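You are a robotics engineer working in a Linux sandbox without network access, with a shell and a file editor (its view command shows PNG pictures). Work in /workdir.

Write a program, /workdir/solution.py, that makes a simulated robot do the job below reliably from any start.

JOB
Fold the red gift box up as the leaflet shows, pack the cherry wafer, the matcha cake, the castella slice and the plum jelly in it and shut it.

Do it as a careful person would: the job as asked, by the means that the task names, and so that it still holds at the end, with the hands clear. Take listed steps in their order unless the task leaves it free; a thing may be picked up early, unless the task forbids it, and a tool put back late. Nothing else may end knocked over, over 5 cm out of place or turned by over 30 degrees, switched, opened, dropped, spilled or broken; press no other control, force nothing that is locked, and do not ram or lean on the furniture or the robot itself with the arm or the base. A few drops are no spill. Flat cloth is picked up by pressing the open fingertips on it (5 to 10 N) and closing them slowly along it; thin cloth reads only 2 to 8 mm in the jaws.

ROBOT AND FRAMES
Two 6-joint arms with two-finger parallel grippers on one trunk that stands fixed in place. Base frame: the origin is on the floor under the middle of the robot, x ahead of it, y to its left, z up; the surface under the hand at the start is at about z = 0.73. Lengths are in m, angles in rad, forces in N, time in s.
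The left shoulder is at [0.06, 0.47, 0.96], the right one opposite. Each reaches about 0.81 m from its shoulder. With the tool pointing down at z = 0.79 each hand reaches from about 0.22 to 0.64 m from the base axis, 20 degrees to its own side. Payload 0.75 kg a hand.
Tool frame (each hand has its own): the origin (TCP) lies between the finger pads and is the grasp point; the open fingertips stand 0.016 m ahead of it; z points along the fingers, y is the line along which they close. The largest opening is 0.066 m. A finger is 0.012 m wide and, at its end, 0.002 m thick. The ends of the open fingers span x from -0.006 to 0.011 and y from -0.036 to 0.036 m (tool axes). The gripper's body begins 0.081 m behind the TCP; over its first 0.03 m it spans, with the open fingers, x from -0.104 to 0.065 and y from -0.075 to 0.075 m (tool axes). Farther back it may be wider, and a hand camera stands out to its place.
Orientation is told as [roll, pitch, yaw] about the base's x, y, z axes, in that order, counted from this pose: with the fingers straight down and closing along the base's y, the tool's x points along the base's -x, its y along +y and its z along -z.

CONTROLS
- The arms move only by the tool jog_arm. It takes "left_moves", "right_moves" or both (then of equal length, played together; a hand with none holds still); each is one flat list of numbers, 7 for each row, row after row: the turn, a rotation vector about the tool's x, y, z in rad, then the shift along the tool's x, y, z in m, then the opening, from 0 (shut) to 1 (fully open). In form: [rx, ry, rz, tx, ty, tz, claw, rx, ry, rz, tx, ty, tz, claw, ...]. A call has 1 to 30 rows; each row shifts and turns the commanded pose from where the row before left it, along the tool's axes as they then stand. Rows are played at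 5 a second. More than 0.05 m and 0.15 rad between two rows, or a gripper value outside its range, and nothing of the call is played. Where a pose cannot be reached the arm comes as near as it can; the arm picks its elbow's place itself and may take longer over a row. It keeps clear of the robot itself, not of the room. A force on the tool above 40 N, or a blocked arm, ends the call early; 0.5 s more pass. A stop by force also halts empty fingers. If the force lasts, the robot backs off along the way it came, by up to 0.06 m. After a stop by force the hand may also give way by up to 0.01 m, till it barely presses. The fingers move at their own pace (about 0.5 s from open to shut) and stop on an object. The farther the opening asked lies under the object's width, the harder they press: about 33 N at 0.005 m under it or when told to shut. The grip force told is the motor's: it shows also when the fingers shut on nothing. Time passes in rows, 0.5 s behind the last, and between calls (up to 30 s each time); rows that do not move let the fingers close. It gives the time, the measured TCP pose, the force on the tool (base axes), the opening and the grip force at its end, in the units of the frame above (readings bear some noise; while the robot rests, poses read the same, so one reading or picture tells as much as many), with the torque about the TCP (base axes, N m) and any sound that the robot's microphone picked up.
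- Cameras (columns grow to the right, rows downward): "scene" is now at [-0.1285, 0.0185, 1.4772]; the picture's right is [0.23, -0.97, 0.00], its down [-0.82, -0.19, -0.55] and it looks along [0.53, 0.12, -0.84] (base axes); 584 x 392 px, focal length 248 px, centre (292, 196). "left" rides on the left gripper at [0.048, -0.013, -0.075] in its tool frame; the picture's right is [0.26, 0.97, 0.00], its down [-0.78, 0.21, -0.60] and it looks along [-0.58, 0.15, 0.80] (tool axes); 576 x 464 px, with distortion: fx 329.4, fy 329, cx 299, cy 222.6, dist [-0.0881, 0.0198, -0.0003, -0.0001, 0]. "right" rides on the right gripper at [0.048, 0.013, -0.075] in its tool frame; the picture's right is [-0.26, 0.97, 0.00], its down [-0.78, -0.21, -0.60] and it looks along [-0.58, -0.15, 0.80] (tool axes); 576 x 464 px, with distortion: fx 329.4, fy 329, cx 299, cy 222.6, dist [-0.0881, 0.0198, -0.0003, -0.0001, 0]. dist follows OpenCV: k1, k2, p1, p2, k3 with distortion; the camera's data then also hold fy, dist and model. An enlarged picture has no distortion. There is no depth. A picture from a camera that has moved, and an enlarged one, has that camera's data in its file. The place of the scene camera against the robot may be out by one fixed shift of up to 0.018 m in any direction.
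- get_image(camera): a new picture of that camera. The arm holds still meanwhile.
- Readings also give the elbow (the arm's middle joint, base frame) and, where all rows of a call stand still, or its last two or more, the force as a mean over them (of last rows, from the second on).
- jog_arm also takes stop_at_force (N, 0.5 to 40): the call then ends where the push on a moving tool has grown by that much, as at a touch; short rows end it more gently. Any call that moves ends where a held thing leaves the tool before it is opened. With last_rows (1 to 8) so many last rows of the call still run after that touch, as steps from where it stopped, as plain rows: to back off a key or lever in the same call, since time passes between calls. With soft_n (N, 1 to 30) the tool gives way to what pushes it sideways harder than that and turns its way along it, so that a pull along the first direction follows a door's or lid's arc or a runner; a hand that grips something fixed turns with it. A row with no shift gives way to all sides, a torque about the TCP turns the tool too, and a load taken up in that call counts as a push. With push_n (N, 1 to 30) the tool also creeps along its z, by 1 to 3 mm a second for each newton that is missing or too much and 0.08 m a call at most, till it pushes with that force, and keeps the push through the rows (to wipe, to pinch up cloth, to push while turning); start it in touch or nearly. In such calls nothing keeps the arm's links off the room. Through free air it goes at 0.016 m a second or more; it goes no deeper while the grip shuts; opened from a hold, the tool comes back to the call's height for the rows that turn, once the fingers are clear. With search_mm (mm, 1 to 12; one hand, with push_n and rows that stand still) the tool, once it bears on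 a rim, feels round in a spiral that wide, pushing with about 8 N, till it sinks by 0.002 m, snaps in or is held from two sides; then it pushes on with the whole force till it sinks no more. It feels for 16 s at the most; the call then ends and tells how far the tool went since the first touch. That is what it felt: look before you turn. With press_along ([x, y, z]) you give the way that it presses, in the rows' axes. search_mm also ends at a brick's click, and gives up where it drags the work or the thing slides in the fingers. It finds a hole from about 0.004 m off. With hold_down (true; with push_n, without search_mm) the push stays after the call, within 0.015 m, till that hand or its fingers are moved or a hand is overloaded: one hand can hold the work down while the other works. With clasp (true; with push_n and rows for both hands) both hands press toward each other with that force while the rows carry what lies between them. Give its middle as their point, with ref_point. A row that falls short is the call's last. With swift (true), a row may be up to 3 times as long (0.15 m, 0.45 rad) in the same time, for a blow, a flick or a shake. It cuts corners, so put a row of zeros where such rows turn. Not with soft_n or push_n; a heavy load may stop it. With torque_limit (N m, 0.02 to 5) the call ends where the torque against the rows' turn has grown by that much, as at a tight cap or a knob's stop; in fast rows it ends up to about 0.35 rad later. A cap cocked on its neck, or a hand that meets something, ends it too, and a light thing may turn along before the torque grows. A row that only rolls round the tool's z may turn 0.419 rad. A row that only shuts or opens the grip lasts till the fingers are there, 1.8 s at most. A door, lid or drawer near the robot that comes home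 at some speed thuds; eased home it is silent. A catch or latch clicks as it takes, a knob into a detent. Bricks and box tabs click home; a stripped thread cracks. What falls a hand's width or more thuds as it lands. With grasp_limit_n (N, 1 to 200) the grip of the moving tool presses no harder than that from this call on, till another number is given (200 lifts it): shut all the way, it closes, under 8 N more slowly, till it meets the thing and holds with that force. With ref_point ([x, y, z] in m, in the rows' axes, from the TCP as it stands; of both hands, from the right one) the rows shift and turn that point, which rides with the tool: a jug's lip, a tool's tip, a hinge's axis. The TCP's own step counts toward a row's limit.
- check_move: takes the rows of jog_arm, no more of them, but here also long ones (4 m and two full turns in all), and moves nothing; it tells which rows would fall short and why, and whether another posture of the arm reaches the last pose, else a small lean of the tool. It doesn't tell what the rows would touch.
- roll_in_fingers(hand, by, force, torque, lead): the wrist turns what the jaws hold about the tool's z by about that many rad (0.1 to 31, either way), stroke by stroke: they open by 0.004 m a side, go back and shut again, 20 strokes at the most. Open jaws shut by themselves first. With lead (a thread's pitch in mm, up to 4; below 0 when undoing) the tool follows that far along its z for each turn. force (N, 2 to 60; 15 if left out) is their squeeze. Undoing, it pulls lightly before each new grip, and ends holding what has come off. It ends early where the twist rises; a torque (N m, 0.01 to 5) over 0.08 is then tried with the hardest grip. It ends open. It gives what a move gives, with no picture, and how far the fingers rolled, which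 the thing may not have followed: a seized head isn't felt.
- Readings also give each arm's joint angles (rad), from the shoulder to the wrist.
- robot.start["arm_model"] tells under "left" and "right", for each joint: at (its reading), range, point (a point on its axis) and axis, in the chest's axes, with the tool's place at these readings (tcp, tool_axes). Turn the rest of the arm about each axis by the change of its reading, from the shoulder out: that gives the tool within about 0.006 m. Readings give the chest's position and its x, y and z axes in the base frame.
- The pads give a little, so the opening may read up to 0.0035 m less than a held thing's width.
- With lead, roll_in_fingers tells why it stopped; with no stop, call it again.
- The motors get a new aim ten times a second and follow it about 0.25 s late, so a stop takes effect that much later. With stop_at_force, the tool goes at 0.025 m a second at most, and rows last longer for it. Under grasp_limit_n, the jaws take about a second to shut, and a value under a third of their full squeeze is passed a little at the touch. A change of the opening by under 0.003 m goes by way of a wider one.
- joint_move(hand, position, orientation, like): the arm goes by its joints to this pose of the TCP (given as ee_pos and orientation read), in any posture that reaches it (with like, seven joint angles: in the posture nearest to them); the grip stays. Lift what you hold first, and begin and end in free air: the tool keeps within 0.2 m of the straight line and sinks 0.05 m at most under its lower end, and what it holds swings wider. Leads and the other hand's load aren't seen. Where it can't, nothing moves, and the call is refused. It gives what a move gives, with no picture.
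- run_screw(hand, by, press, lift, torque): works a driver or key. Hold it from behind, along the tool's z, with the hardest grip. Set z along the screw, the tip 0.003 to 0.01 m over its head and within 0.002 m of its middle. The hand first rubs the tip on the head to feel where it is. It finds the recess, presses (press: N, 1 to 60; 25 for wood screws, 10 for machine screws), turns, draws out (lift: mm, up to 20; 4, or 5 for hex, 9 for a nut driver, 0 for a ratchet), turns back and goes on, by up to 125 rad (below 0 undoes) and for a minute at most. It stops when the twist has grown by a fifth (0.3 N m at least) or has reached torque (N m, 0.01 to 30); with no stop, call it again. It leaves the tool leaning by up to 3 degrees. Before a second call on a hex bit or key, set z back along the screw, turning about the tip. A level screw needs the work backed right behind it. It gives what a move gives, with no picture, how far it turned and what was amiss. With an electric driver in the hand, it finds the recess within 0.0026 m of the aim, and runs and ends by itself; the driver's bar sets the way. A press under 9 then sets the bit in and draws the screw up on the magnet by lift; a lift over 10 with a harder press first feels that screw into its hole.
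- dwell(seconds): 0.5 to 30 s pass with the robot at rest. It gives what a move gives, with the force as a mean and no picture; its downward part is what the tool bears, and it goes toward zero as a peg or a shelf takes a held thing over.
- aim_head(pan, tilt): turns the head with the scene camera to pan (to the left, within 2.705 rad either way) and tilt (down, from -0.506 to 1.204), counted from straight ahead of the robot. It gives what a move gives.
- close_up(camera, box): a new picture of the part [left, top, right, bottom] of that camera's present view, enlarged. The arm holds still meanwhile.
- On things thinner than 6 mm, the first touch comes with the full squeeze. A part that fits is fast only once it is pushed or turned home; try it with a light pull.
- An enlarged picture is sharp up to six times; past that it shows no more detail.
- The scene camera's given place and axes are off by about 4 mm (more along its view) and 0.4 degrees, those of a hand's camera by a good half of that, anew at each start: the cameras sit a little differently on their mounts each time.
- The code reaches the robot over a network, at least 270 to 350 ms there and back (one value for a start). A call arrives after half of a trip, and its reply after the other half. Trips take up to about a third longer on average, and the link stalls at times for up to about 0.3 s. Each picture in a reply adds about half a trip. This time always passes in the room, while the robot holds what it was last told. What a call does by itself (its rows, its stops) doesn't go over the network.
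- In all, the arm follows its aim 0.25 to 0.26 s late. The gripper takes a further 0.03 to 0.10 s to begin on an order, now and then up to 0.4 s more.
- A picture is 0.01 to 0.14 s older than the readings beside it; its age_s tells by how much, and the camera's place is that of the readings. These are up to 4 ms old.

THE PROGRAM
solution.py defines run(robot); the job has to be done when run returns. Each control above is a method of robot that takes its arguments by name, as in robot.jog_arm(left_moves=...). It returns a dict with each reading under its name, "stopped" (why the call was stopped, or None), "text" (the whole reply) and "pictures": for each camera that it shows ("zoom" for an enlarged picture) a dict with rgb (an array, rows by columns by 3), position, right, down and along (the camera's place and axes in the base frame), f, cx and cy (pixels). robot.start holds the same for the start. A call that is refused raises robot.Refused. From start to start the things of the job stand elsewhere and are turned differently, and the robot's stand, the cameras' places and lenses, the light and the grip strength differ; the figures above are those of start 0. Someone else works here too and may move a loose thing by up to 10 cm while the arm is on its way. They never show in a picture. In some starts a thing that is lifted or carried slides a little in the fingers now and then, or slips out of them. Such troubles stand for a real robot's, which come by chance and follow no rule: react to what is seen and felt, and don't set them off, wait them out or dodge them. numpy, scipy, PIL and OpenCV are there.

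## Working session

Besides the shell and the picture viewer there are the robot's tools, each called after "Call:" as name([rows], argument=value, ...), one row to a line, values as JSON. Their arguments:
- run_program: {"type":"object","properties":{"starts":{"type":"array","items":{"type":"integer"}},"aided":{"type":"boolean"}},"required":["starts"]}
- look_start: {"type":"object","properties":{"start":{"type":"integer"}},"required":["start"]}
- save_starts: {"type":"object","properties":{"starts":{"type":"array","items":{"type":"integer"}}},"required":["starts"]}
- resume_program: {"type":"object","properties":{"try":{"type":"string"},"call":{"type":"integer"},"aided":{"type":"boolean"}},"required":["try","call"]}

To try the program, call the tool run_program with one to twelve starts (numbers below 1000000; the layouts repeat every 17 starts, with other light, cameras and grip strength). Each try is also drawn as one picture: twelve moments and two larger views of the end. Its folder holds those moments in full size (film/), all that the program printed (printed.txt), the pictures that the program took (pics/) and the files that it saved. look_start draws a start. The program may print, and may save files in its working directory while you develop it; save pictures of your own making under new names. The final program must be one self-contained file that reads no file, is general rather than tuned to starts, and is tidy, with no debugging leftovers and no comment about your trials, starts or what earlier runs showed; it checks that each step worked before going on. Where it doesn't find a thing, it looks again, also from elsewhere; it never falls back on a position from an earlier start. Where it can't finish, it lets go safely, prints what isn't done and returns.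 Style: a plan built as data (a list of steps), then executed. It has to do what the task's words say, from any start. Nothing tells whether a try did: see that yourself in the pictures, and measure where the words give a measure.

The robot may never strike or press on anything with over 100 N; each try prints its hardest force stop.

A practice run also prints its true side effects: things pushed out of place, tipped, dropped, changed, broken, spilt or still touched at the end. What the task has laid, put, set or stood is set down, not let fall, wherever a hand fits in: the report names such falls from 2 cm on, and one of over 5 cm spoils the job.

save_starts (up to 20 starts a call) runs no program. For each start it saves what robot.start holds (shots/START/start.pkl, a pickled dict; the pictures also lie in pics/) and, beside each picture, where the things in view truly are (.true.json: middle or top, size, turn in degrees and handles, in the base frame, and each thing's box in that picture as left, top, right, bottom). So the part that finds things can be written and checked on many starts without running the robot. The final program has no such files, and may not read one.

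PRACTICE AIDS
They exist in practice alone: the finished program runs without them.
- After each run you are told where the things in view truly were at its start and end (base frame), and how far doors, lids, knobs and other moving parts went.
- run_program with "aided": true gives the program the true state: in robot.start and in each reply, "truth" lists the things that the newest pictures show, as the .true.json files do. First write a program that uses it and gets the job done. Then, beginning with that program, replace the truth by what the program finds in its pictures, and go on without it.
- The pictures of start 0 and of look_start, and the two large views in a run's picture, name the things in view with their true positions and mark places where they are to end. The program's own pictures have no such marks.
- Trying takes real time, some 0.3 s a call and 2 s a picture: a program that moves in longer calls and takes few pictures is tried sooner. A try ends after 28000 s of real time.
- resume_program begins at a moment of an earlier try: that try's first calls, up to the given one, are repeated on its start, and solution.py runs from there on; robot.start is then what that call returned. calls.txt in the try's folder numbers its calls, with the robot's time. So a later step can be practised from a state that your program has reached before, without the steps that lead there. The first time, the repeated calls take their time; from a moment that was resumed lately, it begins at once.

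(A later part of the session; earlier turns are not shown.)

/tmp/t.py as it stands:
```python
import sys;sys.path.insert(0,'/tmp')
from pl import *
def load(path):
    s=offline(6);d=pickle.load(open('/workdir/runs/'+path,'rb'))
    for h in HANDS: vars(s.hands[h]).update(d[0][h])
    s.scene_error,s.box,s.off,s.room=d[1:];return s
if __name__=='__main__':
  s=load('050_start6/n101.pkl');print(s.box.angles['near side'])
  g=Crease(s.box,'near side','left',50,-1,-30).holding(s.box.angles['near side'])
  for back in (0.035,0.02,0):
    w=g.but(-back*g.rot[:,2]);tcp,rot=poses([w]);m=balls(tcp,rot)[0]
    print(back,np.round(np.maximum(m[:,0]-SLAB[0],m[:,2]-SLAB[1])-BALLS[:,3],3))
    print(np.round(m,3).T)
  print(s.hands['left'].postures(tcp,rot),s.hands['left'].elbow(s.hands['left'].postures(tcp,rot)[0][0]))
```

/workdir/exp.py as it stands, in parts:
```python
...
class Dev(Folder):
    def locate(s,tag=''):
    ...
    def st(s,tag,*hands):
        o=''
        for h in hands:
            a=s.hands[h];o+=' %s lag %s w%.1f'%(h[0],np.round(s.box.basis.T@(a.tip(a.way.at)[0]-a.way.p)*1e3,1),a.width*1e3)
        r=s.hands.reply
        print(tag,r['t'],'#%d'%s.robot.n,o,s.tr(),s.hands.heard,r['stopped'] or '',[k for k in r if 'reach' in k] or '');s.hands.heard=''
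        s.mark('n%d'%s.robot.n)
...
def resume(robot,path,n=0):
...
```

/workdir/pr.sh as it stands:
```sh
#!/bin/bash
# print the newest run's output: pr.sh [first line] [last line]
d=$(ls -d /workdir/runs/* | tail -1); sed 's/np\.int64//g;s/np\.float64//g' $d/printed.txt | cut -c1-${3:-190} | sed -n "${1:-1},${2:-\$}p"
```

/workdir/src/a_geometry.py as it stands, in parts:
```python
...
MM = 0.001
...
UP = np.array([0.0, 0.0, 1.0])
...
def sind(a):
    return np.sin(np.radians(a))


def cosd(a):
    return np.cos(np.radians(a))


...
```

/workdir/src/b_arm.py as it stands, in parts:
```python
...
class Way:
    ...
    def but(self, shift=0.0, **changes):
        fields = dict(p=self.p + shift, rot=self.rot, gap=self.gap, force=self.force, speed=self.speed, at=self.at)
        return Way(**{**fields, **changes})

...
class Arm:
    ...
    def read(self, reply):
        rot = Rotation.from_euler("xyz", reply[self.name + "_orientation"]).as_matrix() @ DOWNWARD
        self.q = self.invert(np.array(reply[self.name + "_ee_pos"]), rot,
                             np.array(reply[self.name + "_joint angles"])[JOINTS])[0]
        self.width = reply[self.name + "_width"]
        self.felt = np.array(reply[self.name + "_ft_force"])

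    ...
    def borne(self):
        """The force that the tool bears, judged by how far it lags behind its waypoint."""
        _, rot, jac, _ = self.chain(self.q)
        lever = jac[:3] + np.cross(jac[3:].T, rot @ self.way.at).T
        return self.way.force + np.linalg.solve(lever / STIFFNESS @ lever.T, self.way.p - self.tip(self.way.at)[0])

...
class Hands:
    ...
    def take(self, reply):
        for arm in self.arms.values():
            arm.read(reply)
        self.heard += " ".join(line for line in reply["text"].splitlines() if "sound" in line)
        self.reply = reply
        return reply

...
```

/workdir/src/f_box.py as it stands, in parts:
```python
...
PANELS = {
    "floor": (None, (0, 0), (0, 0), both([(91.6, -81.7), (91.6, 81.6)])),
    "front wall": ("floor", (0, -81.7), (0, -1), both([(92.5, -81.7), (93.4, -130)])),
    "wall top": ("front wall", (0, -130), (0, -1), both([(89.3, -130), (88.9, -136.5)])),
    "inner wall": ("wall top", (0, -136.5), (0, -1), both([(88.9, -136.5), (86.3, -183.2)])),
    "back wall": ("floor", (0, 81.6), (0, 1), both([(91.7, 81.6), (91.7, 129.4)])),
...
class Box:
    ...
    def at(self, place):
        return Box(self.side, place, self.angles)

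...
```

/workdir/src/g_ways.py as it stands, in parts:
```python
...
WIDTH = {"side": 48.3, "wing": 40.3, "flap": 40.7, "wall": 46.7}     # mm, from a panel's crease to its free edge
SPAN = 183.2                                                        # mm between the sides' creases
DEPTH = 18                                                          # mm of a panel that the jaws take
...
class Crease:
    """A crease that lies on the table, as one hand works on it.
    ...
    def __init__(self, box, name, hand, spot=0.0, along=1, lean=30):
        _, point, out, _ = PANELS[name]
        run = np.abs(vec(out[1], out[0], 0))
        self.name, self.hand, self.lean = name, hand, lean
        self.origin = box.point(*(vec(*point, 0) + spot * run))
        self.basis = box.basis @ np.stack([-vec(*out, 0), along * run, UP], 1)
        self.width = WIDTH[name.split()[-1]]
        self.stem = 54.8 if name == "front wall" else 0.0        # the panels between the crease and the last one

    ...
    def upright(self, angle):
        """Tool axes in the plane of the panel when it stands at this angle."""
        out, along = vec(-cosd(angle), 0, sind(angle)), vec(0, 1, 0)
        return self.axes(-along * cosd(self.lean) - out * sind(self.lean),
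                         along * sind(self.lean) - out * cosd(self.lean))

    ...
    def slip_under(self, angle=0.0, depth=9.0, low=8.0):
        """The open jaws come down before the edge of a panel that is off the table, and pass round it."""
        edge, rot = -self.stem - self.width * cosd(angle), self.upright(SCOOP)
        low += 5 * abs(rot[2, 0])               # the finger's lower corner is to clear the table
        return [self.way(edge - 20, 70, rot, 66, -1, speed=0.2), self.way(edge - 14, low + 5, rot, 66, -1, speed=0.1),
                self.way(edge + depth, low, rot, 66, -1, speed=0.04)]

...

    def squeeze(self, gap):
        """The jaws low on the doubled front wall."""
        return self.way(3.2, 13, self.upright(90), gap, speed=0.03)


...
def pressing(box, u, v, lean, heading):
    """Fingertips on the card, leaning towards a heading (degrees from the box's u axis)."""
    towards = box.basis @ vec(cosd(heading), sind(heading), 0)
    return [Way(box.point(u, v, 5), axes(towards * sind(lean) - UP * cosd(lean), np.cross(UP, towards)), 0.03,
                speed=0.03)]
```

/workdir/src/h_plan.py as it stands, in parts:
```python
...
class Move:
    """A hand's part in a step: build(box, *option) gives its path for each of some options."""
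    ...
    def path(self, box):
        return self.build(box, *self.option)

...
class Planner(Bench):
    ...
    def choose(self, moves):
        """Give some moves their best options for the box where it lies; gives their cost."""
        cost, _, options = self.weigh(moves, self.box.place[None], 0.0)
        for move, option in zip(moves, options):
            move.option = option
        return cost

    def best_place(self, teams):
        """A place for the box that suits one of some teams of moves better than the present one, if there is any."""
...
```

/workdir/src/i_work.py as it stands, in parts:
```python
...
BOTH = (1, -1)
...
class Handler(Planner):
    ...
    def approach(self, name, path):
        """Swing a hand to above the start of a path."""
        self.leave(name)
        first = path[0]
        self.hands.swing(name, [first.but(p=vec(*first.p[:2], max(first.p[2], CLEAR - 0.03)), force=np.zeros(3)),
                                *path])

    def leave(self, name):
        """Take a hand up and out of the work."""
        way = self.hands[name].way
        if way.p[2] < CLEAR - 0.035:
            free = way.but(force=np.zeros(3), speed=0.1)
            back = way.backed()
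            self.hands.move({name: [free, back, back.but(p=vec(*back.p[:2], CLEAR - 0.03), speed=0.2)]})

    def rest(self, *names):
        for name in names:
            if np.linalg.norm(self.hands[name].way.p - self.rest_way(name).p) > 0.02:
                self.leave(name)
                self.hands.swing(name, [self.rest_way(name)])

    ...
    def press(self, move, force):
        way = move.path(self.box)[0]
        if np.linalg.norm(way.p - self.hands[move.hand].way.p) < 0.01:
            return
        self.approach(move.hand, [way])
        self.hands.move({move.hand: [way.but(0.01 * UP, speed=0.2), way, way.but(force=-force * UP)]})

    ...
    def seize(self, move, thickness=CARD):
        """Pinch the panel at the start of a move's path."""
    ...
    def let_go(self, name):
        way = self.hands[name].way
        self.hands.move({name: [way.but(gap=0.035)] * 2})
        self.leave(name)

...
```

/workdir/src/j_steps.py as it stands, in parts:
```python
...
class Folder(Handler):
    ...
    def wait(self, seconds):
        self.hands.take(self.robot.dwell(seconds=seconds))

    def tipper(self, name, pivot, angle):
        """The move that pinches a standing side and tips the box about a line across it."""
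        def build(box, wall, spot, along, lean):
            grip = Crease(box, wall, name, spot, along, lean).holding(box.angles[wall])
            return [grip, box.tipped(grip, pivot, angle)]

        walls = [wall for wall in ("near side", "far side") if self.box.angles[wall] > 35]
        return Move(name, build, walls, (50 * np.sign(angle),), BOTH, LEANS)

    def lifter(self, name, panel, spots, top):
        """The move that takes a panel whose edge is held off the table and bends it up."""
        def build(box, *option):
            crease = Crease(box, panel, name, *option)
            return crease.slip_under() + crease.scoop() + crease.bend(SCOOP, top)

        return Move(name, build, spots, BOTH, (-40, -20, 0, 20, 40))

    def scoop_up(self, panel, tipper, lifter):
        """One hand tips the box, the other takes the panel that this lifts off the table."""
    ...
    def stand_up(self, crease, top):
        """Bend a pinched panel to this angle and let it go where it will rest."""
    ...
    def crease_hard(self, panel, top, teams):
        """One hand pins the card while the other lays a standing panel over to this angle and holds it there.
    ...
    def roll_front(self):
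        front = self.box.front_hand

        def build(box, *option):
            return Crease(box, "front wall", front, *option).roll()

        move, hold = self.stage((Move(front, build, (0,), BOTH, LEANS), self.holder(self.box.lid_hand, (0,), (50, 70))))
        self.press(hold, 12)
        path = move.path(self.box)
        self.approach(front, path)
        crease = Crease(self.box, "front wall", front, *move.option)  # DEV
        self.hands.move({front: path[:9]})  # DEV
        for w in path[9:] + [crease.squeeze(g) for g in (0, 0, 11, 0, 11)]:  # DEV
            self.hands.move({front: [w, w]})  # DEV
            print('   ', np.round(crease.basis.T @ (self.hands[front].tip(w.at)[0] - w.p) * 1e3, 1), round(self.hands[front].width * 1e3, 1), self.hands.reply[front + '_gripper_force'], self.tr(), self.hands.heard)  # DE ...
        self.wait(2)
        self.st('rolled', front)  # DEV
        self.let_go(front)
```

View /workdir/pics/leaf.png

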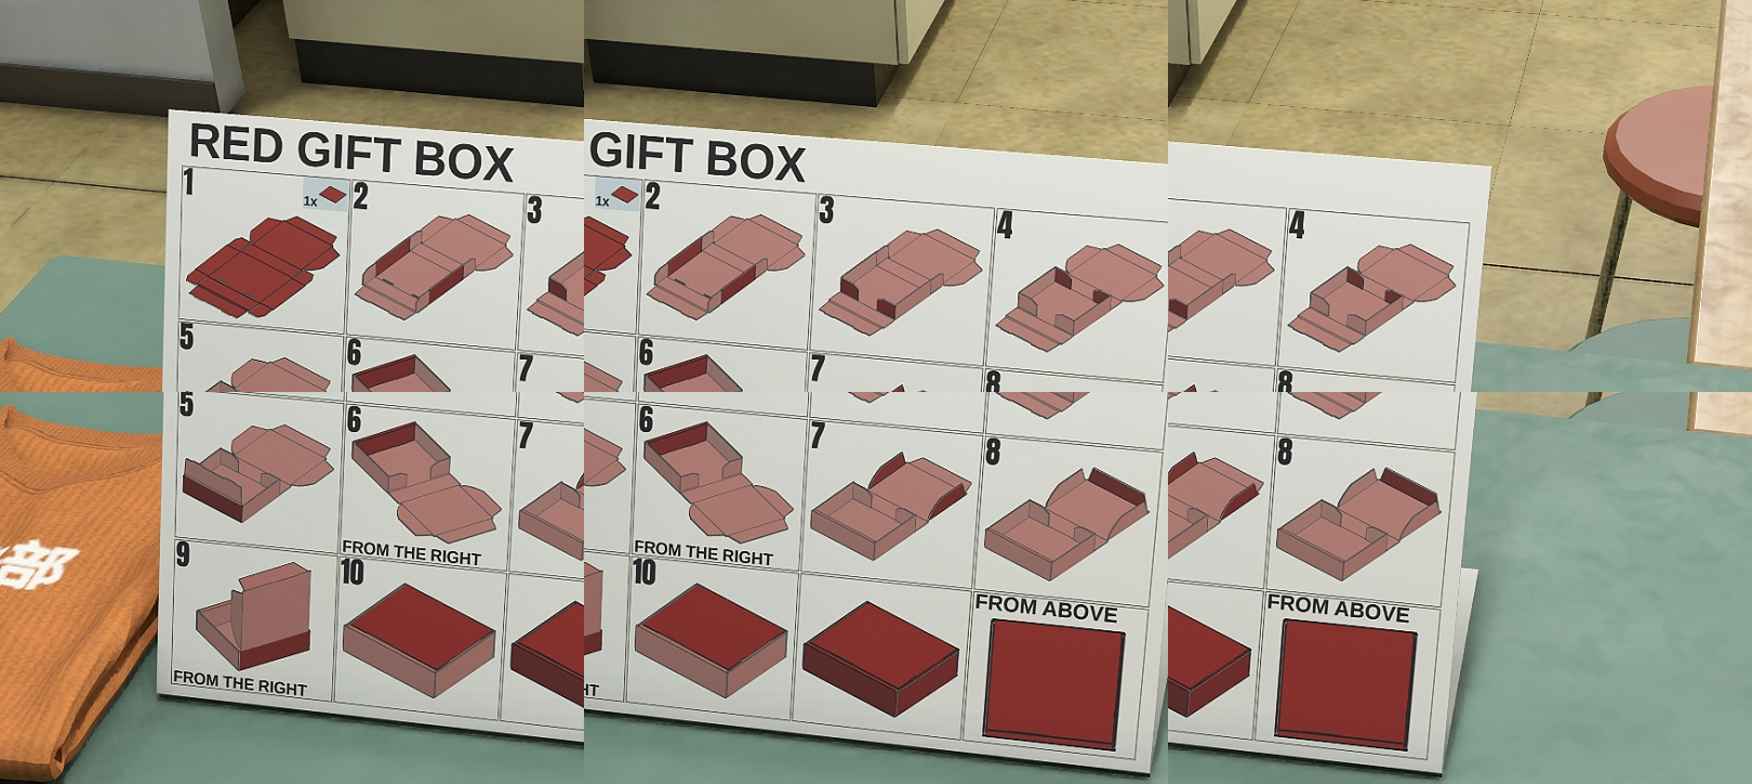

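View /workdir/start0/pics/000_scene.png

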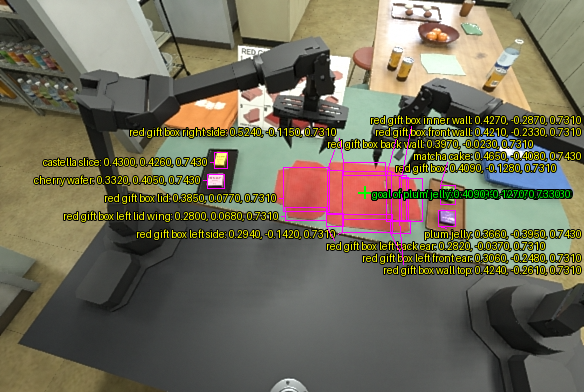

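```bash
cd /workdir; python3 - <<'E'
import re
p='src/b_arm.py';s=open(p).read()
s=s.replace('''if "sound" in line)''','''if line.startswith("heard"))''');open(p,'w').write(s)
p='src/g_ways.py';s=open(p).read()
s=s.replace('''    def squeeze(self, gap):
        """The jaws low on the doubled front wall."""
        return self.way(3.2, 13, self.upright(90), gap, speed=0.03)
''','''    def squeeze(self):
        """The jaws, low on the doubled front wall, rock it while they shut, so that its tabs find their slots."""
        return [self.way(-1.5, 10, self.upright(96), 26, -1, speed=0.03)] + [
            self.way(4, 10, self.upright(a), speed=0.03) for a in (96, 96, 96, 93, 90, 87, 84, 84, 87, 90, 90, 90, 90)]
''');open(p,'w').write(s)
p='src/j_steps.py';s=open(p).read()
i=s.index("        crease = Crease(self.box, \"front wall\", front, *move.option)  # DEV")
s=s[:i]+'''        self.hands.move({front: path})
        crease = Crease(self.box, "front wall", front, *move.option)
        for _ in range(4):
            self.hands.move({front: crease.squeeze()})
            self.st('squeezed', front)  # DEV
            if self.hands[front].width < 10.5 * MM:
                break
        self.hands.move({front: [crease.way(4, 12, crease.upright(90), 11, speed=0.03)] * 3})
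        self.let_go(front)
        self.box.angles.update({"front wall": 90.0, "wall top": 80.0, "inner wall": 98.0})

    def click_tabs(self):
        def build(box, *option):
            return [pressing(box, 0, -76.5, *option)[0].but(0.049 * UP)]

        move = Move(self.box.front_hand, build, (8,), (90,))
        way = move.path(self.box)[0]
        self.approach(move.hand, [way])
        self.hands.move({move.hand: [way.but(0.01 * UP), way] + [way.but(force=-f * UP) for f in (4, 4, 8, 8, 8)]})
        self.st('pressed', move.hand)  # DEV
        self.leave(move.hand)

    def fold_lid_panel(self, panel):
        """The box is tipped onto its front edge, so that a wing or the flap can be taken and stood up."""
        tipper = self.tipper(self.box.front_hand, -82, -5, (0, 40))
        lifter = self.lifter(self.box.lid_hand, panel, (-20, 0, 20), 100)
        self.stage((tipper, lifter))
        crease = self.scoop_up(panel, tipper, lifter)
        self.let_go(tipper.hand)
        self.rest(tipper.hand)
        self.stand_up(crease, 110)

    def crease_lid_panel(self, panel):
        u = PANELS[panel][1][0]
        self.crease_hard(panel, 170, {self.box.lid_hand: ((0, 20), (-0.5 * u, 0), (110, 150))})
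'''
s=s.replace("def tipper(self, name, pivot, angle):","def tipper(self, name, pivot, angle, spots=(50,)):").replace("(50 * np.sign(angle),), BOTH","spots, BOTH")
open(p,'w').write(s)
E
cat > solution.py <<'E'
import sys;sys.path.insert(0,'/workdir')
from exp import *
def run(robot):
    s=resume(robot,'061',281);H=s.hands;F,L='right','left';robot=s.robot
    for p in ('near wing','far wing','flap'):
        s.fold_lid_panel(p);s.rest(F,L);s.locate();s.st('==')
        s.crease_lid_panel(p);s.rest(F,L);s.locate();s.st('==')
E
python3 - <<'E'
import sys;sys.path.insert(0,'/tmp')
from t import *
s=load('061_start6/n281.pkl')
class Stop(Exception): pass
def stage(*teams):
    t=time.time();p=s.best_place(teams)
    if p is not None: s.box=s.box.at(p)
    team=min(teams,key=s.choose);print('     ',round(s.choose(team),1),[m.option for m in team],round(time.time()-t,1));raise Stop
s.stage=stage
for p in ('near wing','far wing','flap'):
    for f in (s.fold_lid_panel,s.crease_lid_panel):
        print(p,f.__name__)
        try: f(p)
        except Stop: pass
        s.box.angles[p]=64 if f==s.fold_lid_panel else 100
E
```

```text
near wing fold_lid_panel
      0.2 [('far side', 0, 1, 30), (0, -1, -20)] 1.4
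near wing crease_lid_panel
  place 5.3 -> 0.3 [  0.36   -0.08  -25.002]
      0.0 [('left', 20, 1, -30), (0, 110, 22, 60)] 3.2
far wing fold_lid_panel
  place 65.3 -> 0.4 [ 0.34 -0.04  5.  ]
      0.2 [('far side', 0, -1, -30), (20, 1, -40)] 5.5
far wing crease_lid_panel
      0.1 [('left', 20, 1, 0), (0, 110, 36, 30)] 0.7
flap fold_lid_panel
      0.3 [('far side', 0, -1, -15), (0, 1, 0)] 0.9
flap crease_lid_panel
      0.1 [('left', 20, 1, -30), (-0.0, 110, 36, 30)] 0.6
```

Call:
resume_program(try="061_start6", call=281, aided=true)

```text
start 6: the program ran to its end; ended at 1140 s after 137 calls; force stops 0; side effects: none; picture: runs/062_start6/film.png
truly, at the start (base frame, m): red gift box middle [0.454, -0.016, 0.731], turned 5.0 degrees; cherry wafer middle [0.376, 0.439, 0.743], turned -66.0 degrees; red gift box inside top [0.454, -0.014, 0.733], turned 5.0 degrees; matcha cake middle [0.369, -0.412, 0.743], turned 13.0 degrees; castella slice middle [0.469, 0.476, 0.743], turned -71.0 degrees; plum jelly middle [0.341, -0.316, 0.743], turned 22.0 degrees; red gift box left front ear middle [0.349, -0.134, 0.731], turned to -0.0 degrees (shut 90.0, open 0.0); red gift box left side middle [0.339, -0.027, 0.731], turned to 0.0 degrees (shut 90.0, open 0.0); red gift box left lid wing middle [0.329, 0.183, 0.731], turned to 0.0 degrees (shut 90.0, open 0.0); red gift box front wall middle [0.464, -0.121, 0.731], turned to -0.0 degrees (shut 90.0, open 0.0); red gift box lid middle [0.434, 0.19, 0.731], turned to 0.0 degrees (shut 90.0, open 0.0); red gift box wall top middle [0.466, -0.148, 0.731], turned to -0.0 degrees (shut 90.0, open 0.0); red gift box inner wall middle [0.469, -0.175, 0.731], turned to 0.0 degrees (shut 90.0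, open 0.0); red gift box lid flap middle [0.425, 0.285, 0.731], turned to 0.0 degrees (shut 90.0, open 0.0); red gift box left back ear middle [0.329, 0.078, 0.731], turned to 0.0 degrees (shut 90.0, open 0.0); red gift box back wall middle [0.444, 0.09, 0.731], turned to -0.0 degrees (shut 90.0, open 0.0)
truly, at the end (base frame, m): red gift box middle [0.339, -0.043, 0.732], turned 5.0 degrees; cherry wafer middle [0.376, 0.439, 0.743], turned -66.0 degrees; red gift box inside top [0.339, -0.041, 0.733], turned 5.0 degrees; matcha cake middle [0.369, -0.412, 0.743], turned 13.0 degrees; castella slice middle [0.469, 0.476, 0.743], turned -71.0 degrees; plum jelly middle [0.341, -0.316, 0.743], turned 22.0 degrees; brown sweets tray middle [0.355, -0.364, 0.737], turned 17.0 degrees; black sweets tray middle [0.423, 0.458, 0.737], turned -69.0 degrees; red gift box lid flap middle [0.312, 0.235, 0.751], turned to 100.5 degrees (shut 90.0, open 0.0); red gift box right lid wing middle [0.403, 0.174, 0.75], turned to 98.5 degrees (shut 90.0, open 0.0); red gift box left lid wing middle [0.236, 0.158, 0.75], turned to 100.1 degrees (shut 90.0, open 0.0); red gift box lid middle [0.319, 0.163, 0.731], turned to 0.0 degrees (shut 90.0, open 0.0); red gift box wall top middle [0.346, -0.121, 0.78], turned to 81.8 degrees (shut 90.0, open 0.0); red gift box front wall middle [0.347, -0.124, 0.756], turned to 89.5 degrees (shut 90.0, open 0.0); red gift box inner wall middle [0.346, -0.117, 0.757], turned to 97.3 degrees (shut 90.0, open 0.0); red gift box left side middle [0.247, -0.051, 0.756], turned to 89.4 degrees (shut 90.0, open 0.0)
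truly, parts that move: red gift box left front ear turns from 90 (shut) to 0 (open) degrees: -0 at the start, -0 to 90 on the way, 89.6 at the end; red gift box left side turns from 90 (shut) to 0 (open) degrees: 0 at the start, 0 to 90.1 on the way, 89.4 at the end; red gift box left lid wing turns from 90 (shut) to 0 (open) degrees: 0 at the start, 0 to 167 on the way, 100.1 at the end; red gift box front wall turns from 90 (shut) to 0 (open) degrees: -0 at the start, -0 to 90.5 on the way, 89.5 at the end; red gift box lid turns from 90 (shut) to 0 (open) degrees: 0 at the start, -0.6 to 2.8 on the way, 0 at the end; red gift box wall top turns from 90 (shut) to 0 (open) degrees: -0 at the start, -0 to 98.2 on the way, 81.8 at the end; red gift box inner wall turns from 90 (shut) to 0 (open) degrees: 0 at the start, 0 to 110.8 on the way, 97.3 at the end; red gift box lid flap turns from 90 (shut) to 0 (open) degrees: 0 at the start, 0 to 167.2 on the way, 100.5 at the end
back wall 3.4; Rlid wing 162.1   
short 8.7 1007.9 #366  l lag [3.8 0.4 3.4] w40.0 box [0.341, -0.043, 0.736] 5 tilt 3; back wall 3.4; Rlid wing 162.2   
short 8.2 1011.4 #368  l lag [3.6 0.8 3.2] w39.4 box [0.341, -0.043, 0.736] 5 tilt 3; back wall 3.3; Rlid wing 163.1   
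short 7.1 1014.9 #370  l lag [3.7 1.3 2.7] w38.7 box [0.341, -0.043, 0.736] 5 tilt 3; back wall 3.2; Rlid wing 163.7   
over 1020.3 #372  l lag [3.6 1.4 2.6] w38.8 box [0.34, -0.043, 0.736] 5 tilt 3; back wall 3.1; Rlid wing 164.2   
free 1024.0 #373  l lag [-0.4 -0.2 -1.5] w39.8 box [0.34, -0.043, 0.736] 5 tilt 3; back wall 3.1   
LOC  [-1.3 -1.3  0.7] [ 0.344 -0.046  5.526] {'front wall': 89.5, 'wall top': 81.8, 'inner wall': 97.3, 'near back ear': 81.8, 'near wing': 100.2, 'far wing': 98.6}
== 1038.1 #378  box [0.339, -0.047, 0.731] 5 tilt 0   
  staged 0.2 [('far side', 0, -1, -30), (-20, 1, -20)]
tipped 1053.1 #382  r lag [-0.4 -1.5 -2.9] w1.9 box [0.339, -0.05, 0.737] 5 tilt 4; back wall -1.7   
scoop 1060.3 #385  l lag [-1.6  1.  -0.9] w3.3 box [0.336, -0.044, 0.732] 5 tilt 0; lid flap 39.8; lid 1.8   
free 1080.3 #393  l lag [ 0.6  1.5 -2.9] w34.8 box [0.338, -0.043, 0.731] 6 tilt 0; lid flap 56.5   
LOC  [-0.6  3.6  0.4] [ 0.343 -0.043  5.898] {'front wall': 89.5, 'wall top': 81.8, 'inner wall': 97.3, 'flap': 56.5, 'near wing': 100.1, 'far wing': 98.5}
== 1083.0 #395  box [0.338, -0.043, 0.731] 6 tilt 0   
  staged 0.1 [('left', 20, 1, -30), (-0.0, 110, 22, 60)]
short 6.5 1101.7 #400  l lag [-0.7  2.3  5.3] w38.6 box [0.339, -0.042, 0.731] 6 tilt 0; lid flap 166.1   
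short 6.4 1105.2 #402  l lag [-0.7  2.1  5.3] w38.6 box [0.339, -0.043, 0.731] 6 tilt 0; lid flap 166.3   
short 6.0 1108.7 #404  l lag [-0.6  2.1  5.1] w38.4 box [0.339, -0.043, 0.731] 6 tilt 0; lid flap 166.5   
short 5.9 1112.0 #406  l lag [-0.4  2.1  5. ] w38.4 box [0.339, -0.043, 0.731] 6 tilt 0; lid flap 166.6   
short 5.6 1115.6 #408  l lag [-0.3  1.9  4.9] w38.7 box [0.339, -0.043, 0.731] 5 tilt 0; lid flap 166.6   
short 5.4 1119.0 #410  l lag [0.1 1.8 4.9] w38.6 box [0.339, -0.043, 0.731] 5 tilt 0; lid flap 166.9   
over 1124.4 #412  l lag [0.4 1.6 4.9] w38.1 box [0.339, -0.043, 0.731] 5 tilt 0; lid flap 167.2   
free 1128.0 #413  l lag [-0.7  0.5  1. ] w39.9 box [0.339, -0.043, 0.731] 5 tilt 0   
LOC  [ 1.1  0.5 -0.2] [ 0.344 -0.042  5.662] {'front wall': 89.5, 'wall top': 81.8, 'inner wall': 97.3, 'flap': 100.5, 'near wing': 100.1, 'far wing': 98.5}
== 1139.0 #418  box [0.339, -0.043, 0.732] 5 tilt 0
```

```bash
cd /workdir; ./pr.sh 1 36 170
```

```text
  staged 0.2 [('far side', 0, 1, 30), (0, -1, -20)]
tipped 785.5 #285  r lag [-2.1 -0.5 -1.8] w1.7 box [0.377, 0.038, 0.74] -18 tilt 4; back wall -1.6   
scoop 792.9 #288  l lag [-1.6  0.9 -2.6] w7.2 box [0.383, 0.039, 0.734] -20 tilt 1; Llid wing 23.4   
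free 814.4 #297  l lag [-0.6 -3.1 -0.8] w34.9 box [0.385, 0.04, 0.731] -19 tilt 0; Llid wing 58.2   
LOC  [ 6.2  1.6 -0.1] [  0.39    0.04  -18.532] {'front wall': 89.5, 'wall top': 81.7, 'inner wall': 97.4, 'near wing': 58.2}
== 819.5 #300  box [0.385, 0.04, 0.731] -19 tilt 0   
  place 6.5 -> 0.3 [  0.36   -0.08  -25.002]
  slide ('near side', -40, 1, -30, 'left') 0.0
LOC  [-0.4  3.1  0.3] [  0.36   -0.077 -24.726] {'front wall': 89.5, 'wall top': 81.7, 'inner wall': 97.4, 'near wing': 58.1}
  staged 0.1 [('left', 20, 1, -30), (0, 110, 22, 60)]
short 7.2 863.8 #312  l lag [-2.5  0.7  5.5] w38.8 box [0.354, -0.075, 0.731] -26 tilt 0; Llid wing 163.4   
short 5.9 867.3 #314  l lag [-1.4  0.9  5.1] w38.2 box [0.354, -0.075, 0.731] -26 tilt 0; Llid wing 164.7   
short 5.7 870.7 #316  l lag [-1.3  1.1  5.1] w38.2 box [0.354, -0.075, 0.731] -26 tilt 0; Llid wing 165   
short 5.2 874.0 #318  l lag [-1.4  1.4  4.7] w37.8 box [0.354, -0.075, 0.731] -26 tilt 0; Llid wing 165.8   
short 4.9 877.5 #320  l lag [-1.3  1.5  4.6] w38.0 box [0.354, -0.075, 0.731] -26 tilt 0; Llid wing 166.1   
short 4.2 880.9 #322  l lag [-1.1  1.9  4.2] w37.9 box [0.354, -0.075, 0.731] -26 tilt 0; Llid wing 166.8   
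over 886.4 #324  l lag [-1.   2.1  4.1] w37.9 box [0.354, -0.075, 0.731] -26 tilt 0; Llid wing 167   
free 889.9 #325  l lag [-1.5  0.4 -3.1] w39.9 box [0.354, -0.075, 0.731] -26 tilt 0   
LOC  [ 0.5  2.6 -0.8] [  0.36   -0.074 -25.498] {'front wall': 89.5, 'wall top': 81.7, 'inner wall': 97.3, 'near wing': 100.4}
== 902.0 #330  box [0.355, -0.075, 0.731] -26 tilt 0   
  place 65.6 -> 0.4 [ 0.34 -0.04  5.  ]
  slide ('far side', 0, 1, 15, 'right') 0.0
LOC  [ 0.4  0.5 -0.7] [ 0.34 -0.04  4.29] {'front wall': 89.5, 'wall top': 81.7, 'inner wall': 97.3, 'near wing': 100.4}
  staged 0.2 [('far side', 0, -1, -15), (20, 1, -40)]
tipped 942.0 #341  r lag [-0.1 -0.1 -1.3] w2.1 box [0.335, -0.043, 0.736] 4 tilt 3   
scoop 949.4 #344  l lag [1.2 3.8 0.3] w4.5 box [0.333, -0.041, 0.732] 5 tilt 0; Rlid wing 36   
free 971.6 #353  l lag [ 2.3 -0.2 -0.5] w34.7 box [0.34, -0.045, 0.732] 5 tilt 0; Rlid wing 59.7   
LOC  [ 4.8 -5.6  0.6] [ 0.345 -0.045  4.876] {'front wall': 89.5, 'wall top': 81.7, 'inner wall': 97.3, 'near wing': 100.2, 'far wing': 59.7}
== 977.0 #355  box [0.34, -0.045, 0.732] 5 tilt 0   
  staged 0.1 [('left', 20, 1, 0), (0, 110, 36, 30)]
short 8.8 997.7 #360  l lag [4.  0.2 3.3] w40.3 box [0.341, -0.043, 0.736] 5 tilt 4; back wall 3.6; Rlid wing 161.8   
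short 8.8 1001.0 #362  l lag [3.8 0.2 3.4] w40.2 box [0.341, -0.043, 0.736] 5 tilt 3; back wall 3.5; Rlid wing 162.1   
short 8.7 1004.5 #364  l lag [3.8 0.3 3.4] w40.0 box [0.341, -0.043, 0.736] 5 tilt 3; back wall 3.4; Rlid wing 162.1   
short 8.7 1007.9 #366  l lag [3.8 0.4 3.4] w40.0 box [0.341, -0.043, 0.736] 5 tilt 3; back wall 3.4; Rlid wing 162.2   
short 8.2 1011.4 #368  l lag [3.6 0.8 3.2] w39.4 box [0.341, -0.043, 0.736] 5 tilt 3; back wall 3.3; Rlid wing 163.1   
short 7.1 1014.9 #370  l lag [3.7 1.3 2.7] w38.7 box [0.341, -0.043, 0.736] 5 tilt 3; back wall 3.2; Rlid wing 163.7   
```

View /workdir/runs/062_start6/film.png

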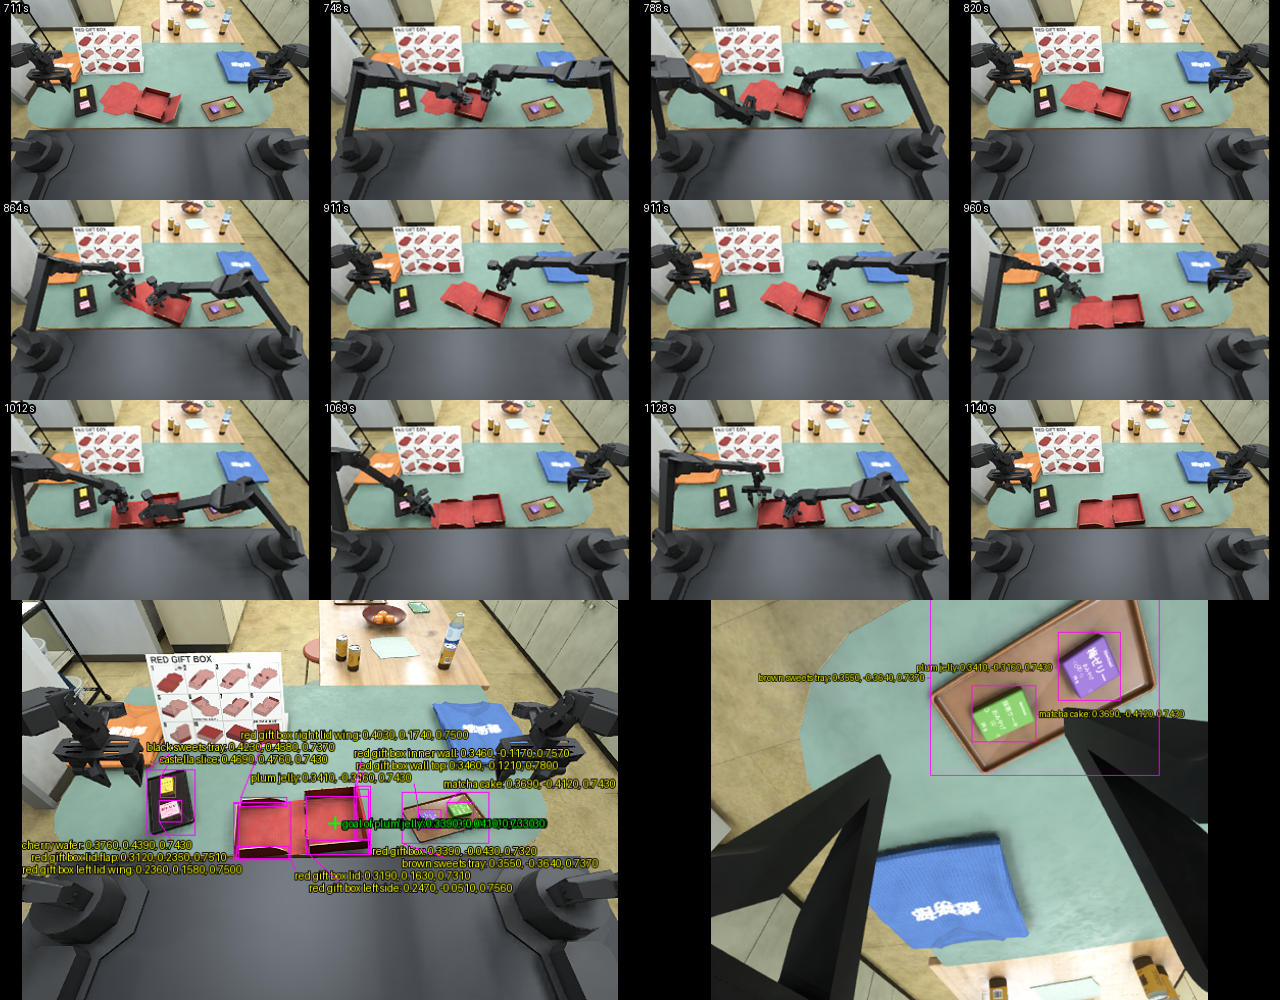

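```bash
cd /workdir; python3 - <<'E'
p='src/g_ways.py';s=open(p).read()
s=s.replace('''        self.stem = 54.8 if name == "front wall" else 0.0        # the panels between the crease and the last one''','''        self.stem = STEM.get(name, 0.0)''')
s=s.replace('''SPAN = 183.2  ''','''STEM = {"front wall": 54.8, "back wall": 154.3}                     # mm by which further panels lengthen it
SPAN = 183.2  ''')
s=s.replace('''    def squeeze(self):''','''    def on_lid(self, wall, lid, far, tool, gap=0.0, off=0.0, load=0.0):
        """The outer fingertip on the lid's outside, `far` mm from its crease, with both creases at these angles."""
        a, off = wall + lid, off + 1.5
        return self.way(-47.8 * cosd(wall) - far * cosd(a) - off * sind(a),
                        1.5 + 47.8 * sind(wall) + far * sind(a) - off * cosd(a), self.upright(tool), gap, -1,
                        push=load * sind(a), down=-load * cosd(a), speed=0.08)

    def raise_lid(self):
        """With the lid's end in the open jaws, the outer finger carries it up."""
        return [self.on_lid(*row, 66) for row in ((6, 4, 143, 48), (14, 8, 138, 48), (24, 12, 128, 48), (36, 15, 118, 48),
                                                  (48, 16, 112, 52), (60, 16, 110, 60), (72, 16, 110, 66), (82, 16, 110, 70),
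                                                  (90, 18, 110, 72))]

    def squeeze(self):''');open(p,'w').write(s)
E
cat > solution.py <<'E'
import sys;sys.path.insert(0,'/workdir')
from exp import *
def run(robot):
    s=resume(robot,'062',418);H=s.hands;F,L='right','left';robot=s.robot
    def build(box,*o):
        c=Crease(box,'back wall',L,*o);return c.slip_under()+c.raise_lid()
    tipper=s.tipper(F,-82,-5,(-10,));lifter=Move(L,build,(-30,0,30),BOTH,(-20,0,20))
    s.stage((tipper,lifter))
    s.seize(tipper);c=Crease(s.box,'back wall',L,*lifter.option)
    level,tipped=tipper.path(s.box)
    s.approach(L,lifter.path(s.box));H.move({F:tipped});s.st('tipped',F)
    H.move({L:c.slip_under()});H.move({F:level.but(force=-6*UP)});s.st('level',F,L)
    for w in c.raise_lid():
        H.move({L:w});s.st('up',F,L);print('     ',np.round(s.box.basis.T@H[L].borne(),1))
    s.wait(5);s.st('held',F,L)
    H.move({L:c.raise_lid()[-2:3:-1]});s.st('back',F,L)
    s.leave(L);s.let_go(F);s.rest(F,L);s.locate();s.st('==')
E
python3 - <<'E'
import sys;sys.path.insert(0,'/tmp')
from t import *
s=load('062_start6/n418.pkl');F,L='right','left'
def build(box,*o):
    c=Crease(box,'back wall',L,*o);return c.slip_under()+c.raise_lid()
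tipper=s.tipper(F,-82,-5,(-10,));lifter=Move(L,build,(-30,0,30),BOTH,(-20,0,20))
print(s.choose([tipper]),s.choose([lifter]),s.choose([tipper,lifter]),tipper.option,lifter.option)
p=s.best_place([(tipper,lifter)]);print(p)
E
```

```text
0.0 0.017205811348167104 0.017205811348167104 ('far side', -10, -1, -30) (30, 1, 0)
None
```

Call:
resume_program(try="062_start6", call=418, aided=true)

```text
start 6: the program ran to its end; ended at 1193 s after 23 calls; force stops 0; side effects: none; picture: runs/063_start6/film.png
truly, at the start (base frame, m): red gift box middle [0.454, -0.016, 0.731], turned 5.0 degrees; cherry wafer middle [0.376, 0.439, 0.743], turned -66.0 degrees; red gift box inside top [0.454, -0.014, 0.733], turned 5.0 degrees; matcha cake middle [0.369, -0.412, 0.743], turned 13.0 degrees; castella slice middle [0.469, 0.476, 0.743], turned -71.0 degrees; plum jelly middle [0.341, -0.316, 0.743], turned 22.0 degrees; red gift box left front ear middle [0.349, -0.134, 0.731], turned to -0.0 degrees (shut 90.0, open 0.0); red gift box left side middle [0.339, -0.027, 0.731], turned to 0.0 degrees (shut 90.0, open 0.0); red gift box left lid wing middle [0.329, 0.183, 0.731], turned to 0.0 degrees (shut 90.0, open 0.0); red gift box front wall middle [0.464, -0.121, 0.731], turned to -0.0 degrees (shut 90.0, open 0.0); red gift box lid middle [0.434, 0.19, 0.731], turned to 0.0 degrees (shut 90.0, open 0.0); red gift box wall top middle [0.466, -0.148, 0.731], turned to -0.0 degrees (shut 90.0, open 0.0); red gift box inner wall middle [0.469, -0.175, 0.731], turned to 0.0 degrees (shut 90.0, open 0.0); red gift box lid flap middle [0.425, 0.285, 0.731], turned to 0.0 degrees (shut 90.0, open 0.0); red gift box left back ear middle [0.329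, 0.078, 0.731], turned to 0.0 degrees (shut 90.0, open 0.0); red gift box back wall middle [0.444, 0.09, 0.731], turned to -0.0 degrees (shut 90.0, open 0.0)
truly, at the end (base frame, m): red gift box middle [0.342, -0.049, 0.731], turned 6.0 degrees; cherry wafer middle [0.376, 0.439, 0.743], turned -66.0 degrees; red gift box inside top [0.342, -0.048, 0.733], turned 6.0 degrees; matcha cake middle [0.369, -0.412, 0.743], turned 13.0 degrees; castella slice middle [0.469, 0.476, 0.743], turned -71.0 degrees; plum jelly middle [0.341, -0.316, 0.743], turned 22.0 degrees; brown sweets tray middle [0.355, -0.364, 0.737], turned 17.0 degrees; black sweets tray middle [0.423, 0.458, 0.737], turned -69.0 degrees; red gift box lid flap middle [0.319, 0.155, 0.886], turned to 99.9 degrees (shut 90.0, open 0.0); red gift box lid middle [0.323, 0.119, 0.82], turned to 4.1 degrees (shut 90.0, open 0.0); red gift box right lid wing middle [0.408, 0.117, 0.834], turned to 98.6 degrees (shut 90.0, open 0.0); red gift box left lid wing middle [0.241, 0.099, 0.834], turned to 100.1 degrees (shut 90.0, open 0.0); red gift box wall top middle [0.351, -0.128, 0.78], turned to 81.8 degrees (shut 90.0, open 0.0); red gift box front wall middle [0.352, -0.131, 0.756], turned to 89.5 degrees (shut 90.0, open 0.0); red gift box inner wall middle [0.351, -0.124, 0.757], turned to 97.2 degrees (shut 90.0, open 0.0); red gift box left side middle [0.251, -0.06, 0.756], turned to 88.8 degrees (shut 90.0, open 0.0)
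truly, parts that move: red gift box left front ear turns from 90 (shut) to 0 (open) degrees: -0 at the start, -0 to -0 on the way, -0 at the end; red gift box left side turns from 90 (shut) to 0 (open) degrees: 0 at the start, 0 to 90.1 on the way, 88.8 at the end; red gift box left lid wing turns from 90 (shut) to 0 (open) degrees: 0 at the start, 0 to 167.1 on the way, 100.1 at the end; red gift box front wall turns from 90 (shut) to 0 (open) degrees: -0 at the start, -0 to 89.5 on the way, 89.5 at the end; red gift box lid turns from 90 (shut) to 0 (open) degrees: 0 at the start, -0.6 to 17 on the way, 4.1 at the end; red gift box wall top turns from 90 (shut) to 0 (open) degrees: -0 at the start, -0 to 81.8 on the way, 81.8 at the end; red gift box inner wall turns from 90 (shut) to 0 (open) degrees: 0 at the start, 0 to 97.3 on the way, 97.2 at the end; red gift box lid flap turns from 90 (shut) to 0 (open) degrees: 0 at the start, 0 to 166.3 on the way, 99.9 at the end
  staged 0.0 [('far side', -10, -1, -30), (30, 1, 0)]
tipped 1155.1 #422  r lag [-0.7 -0.9 -1.5] w1.8 box [0.339, -0.048, 0.737] 6 tilt 4; back wall -1.6   
level 1158.8 #424  r lag [ 2.  -4.3 -1. ] w1.9 l lag [-0.8  1.  -1.5] w66.1 box [0.342, -0.05, 0.731] 6 tilt 0   
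up 1160.0 #425  r lag [ 2.1 -4.2 -0.9] w1.9 l lag [ 0.6  2.4 -2.8] w66.1 box [0.342, -0.05, 0.731] 6 tilt 0; lid 4.1; back wall 4.8   
      [-0.9  0.9  3.8]
up 1161.6 #426  r lag [ 2.2 -4.1 -1. ] w1.9 l lag [-0.3  3.  -1.9] w66.1 box [0.342, -0.05, 0.731] 6 tilt 0; lid 10.2; back wall 11.5   
      [ 0.3 -0.9  0.6]
up 1163.1 #427  r lag [ 2.3 -4.1 -1.1] w1.9 l lag [-0.6  2.2 -2.7] w66.1 box [0.342, -0.05, 0.731] 6 tilt 0; lid 15.5; back wall 19.6   
      [-0.1  0.2  2.2]
up 1164.6 #428  r lag [ 2.4 -4.1 -1. ] w1.9 l lag [ 0.8  1.5 -1.7] w66.1 box [0.342, -0.05, 0.731] 6 tilt 0; lid 17; back wall 31.8   
      [-0.5  0.4  1.6]
up 1166.1 #429  r lag [ 2.4 -4.  -1. ] w1.9 l lag [ 0.8  1.3 -1.2] w66.1 box [0.342, -0.05, 0.731] 6 tilt 0; lid 15.9; Rback ear 87.3; back wall 45.2   
      [-0.2  0.1  0.8]
up 1167.6 #430  r lag [ 2.4 -3.9 -1. ] w1.9 l lag [ 0.8  0.9 -1.2] w66.1 box [0.342, -0.05, 0.731] 6 tilt 0; lid 15.4; Rback ear 88; back wall 57.6   
      [-0.3  0.3  1. ]
up 1169.1 #431  r lag [ 2.5 -3.9 -0.9] w1.9 l lag [ 1.6  1.  -1.2] w66.1 box [0.342, -0.05, 0.731] 6 tilt 0; lid 15; Rback ear 88.6; back wall 69.8   
      [-0.3  0.3  1. ]
up 1170.4 #432  r lag [ 2.4 -3.7 -0.8] w1.9 l lag [ 1.5  0.1 -1.1] w66.1 box [0.342, -0.05, 0.731] 6 tilt 0; lid 14.6; Rback ear 89.1; back wall 80.6   
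      [-0.5  0.7  1.1]
up 1171.6 #433  r lag [ 2.4 -3.6 -0.8] w1.9 l lag [ 1.8  1.4 -1.3] w66.1 box [0.342, -0.05, 0.731] 6 tilt 0; lid 13.9; Rback ear 89.7; back wall 90.2   
      [-0.2  0.   0.8]
held 1177.5 #434  r lag [ 2.6 -3.3 -0.8] w1.9 l lag [ 2.   0.4 -1.7] w66.1 box [0.342, -0.05, 0.731] 6 tilt 0; lid 14.1; Rback ear 90; back wall 90.5   
back 1180.4 #435  r lag [ 2.6 -3.2 -0.9] w1.9 l lag [-1.   0.6 -1.7] w66.1 box [0.343, -0.05, 0.731] 6 tilt 0; lid 5.5; Rback ear 87.9; back wall 52.9   
LOC  [2.9 0.1 1.5] [ 0.347 -0.042  7.183] {'front wall': 89.5, 'wall top': 81.8, 'inner wall': 97.2, 'back wall': 52.7, 'lid': 4.1, 'flap': 99.9, 'near back ear': 86.3, 'near wing': 100.1, 'far back ear': 87.9, 'far wing': 98.6}
== 1191.9 #441  box [0.342, -0.049, 0.731] 6 tilt 0
```

```bash
cd /workdir; cat > solution.py <<'E'
import sys;sys.path.insert(0,'/workdir')
from exp import *
def run(robot):
    s=resume(robot,'063',441);H=s.hands;F,L='right','left';robot=s.robot
    def build(box,*o):
        c=Crease(box,'back wall',L,*o)
        return [c.on_lid(52,4,110,25,off=30),c.on_lid(52,4,110,25)]+[c.on_lid(*r,load=1) for r in ((70,14,110,25),(90,18,110,30),(90,32,110,36),(90,46,110,42),(90,60,110,50),(90,70,110,55),(90,76,110,60),(90,82,110,62),(90,86,110,65),(90,90,110,65))]
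    def top(box,lean,heading): return [w.but(0.046*UP) for w in pressing(box,0,-76.5,lean,heading)]
    push=Move(L,build,(0,),BOTH,(-20,0,20));hold=Move(F,top,(30,),(90,))
    s.stage((push,hold));s.press(hold,8);s.st('hold',F)
    p=push.path(s.box)
    s.approach(L,p)
    for k,w in enumerate(p):
        H.move({L:w});s.st('shut',L);print('     ',np.round(s.box.basis.T@H[L].borne(),1))
        if k==6: s.rest(F);s.st('Fgone',L)
    for f in (3,6,10):
        H.move({L:[w.but(force=-f*UP)]*2});s.st('press',L)
    s.wait(5)
    H.move({L:w.but(0.03*UP,force=np.zeros(3),speed=0.02)});s.st('up',L)
    s.rest(F,L);s.locate();s.st('==')
E
```

```text
(no output)
```

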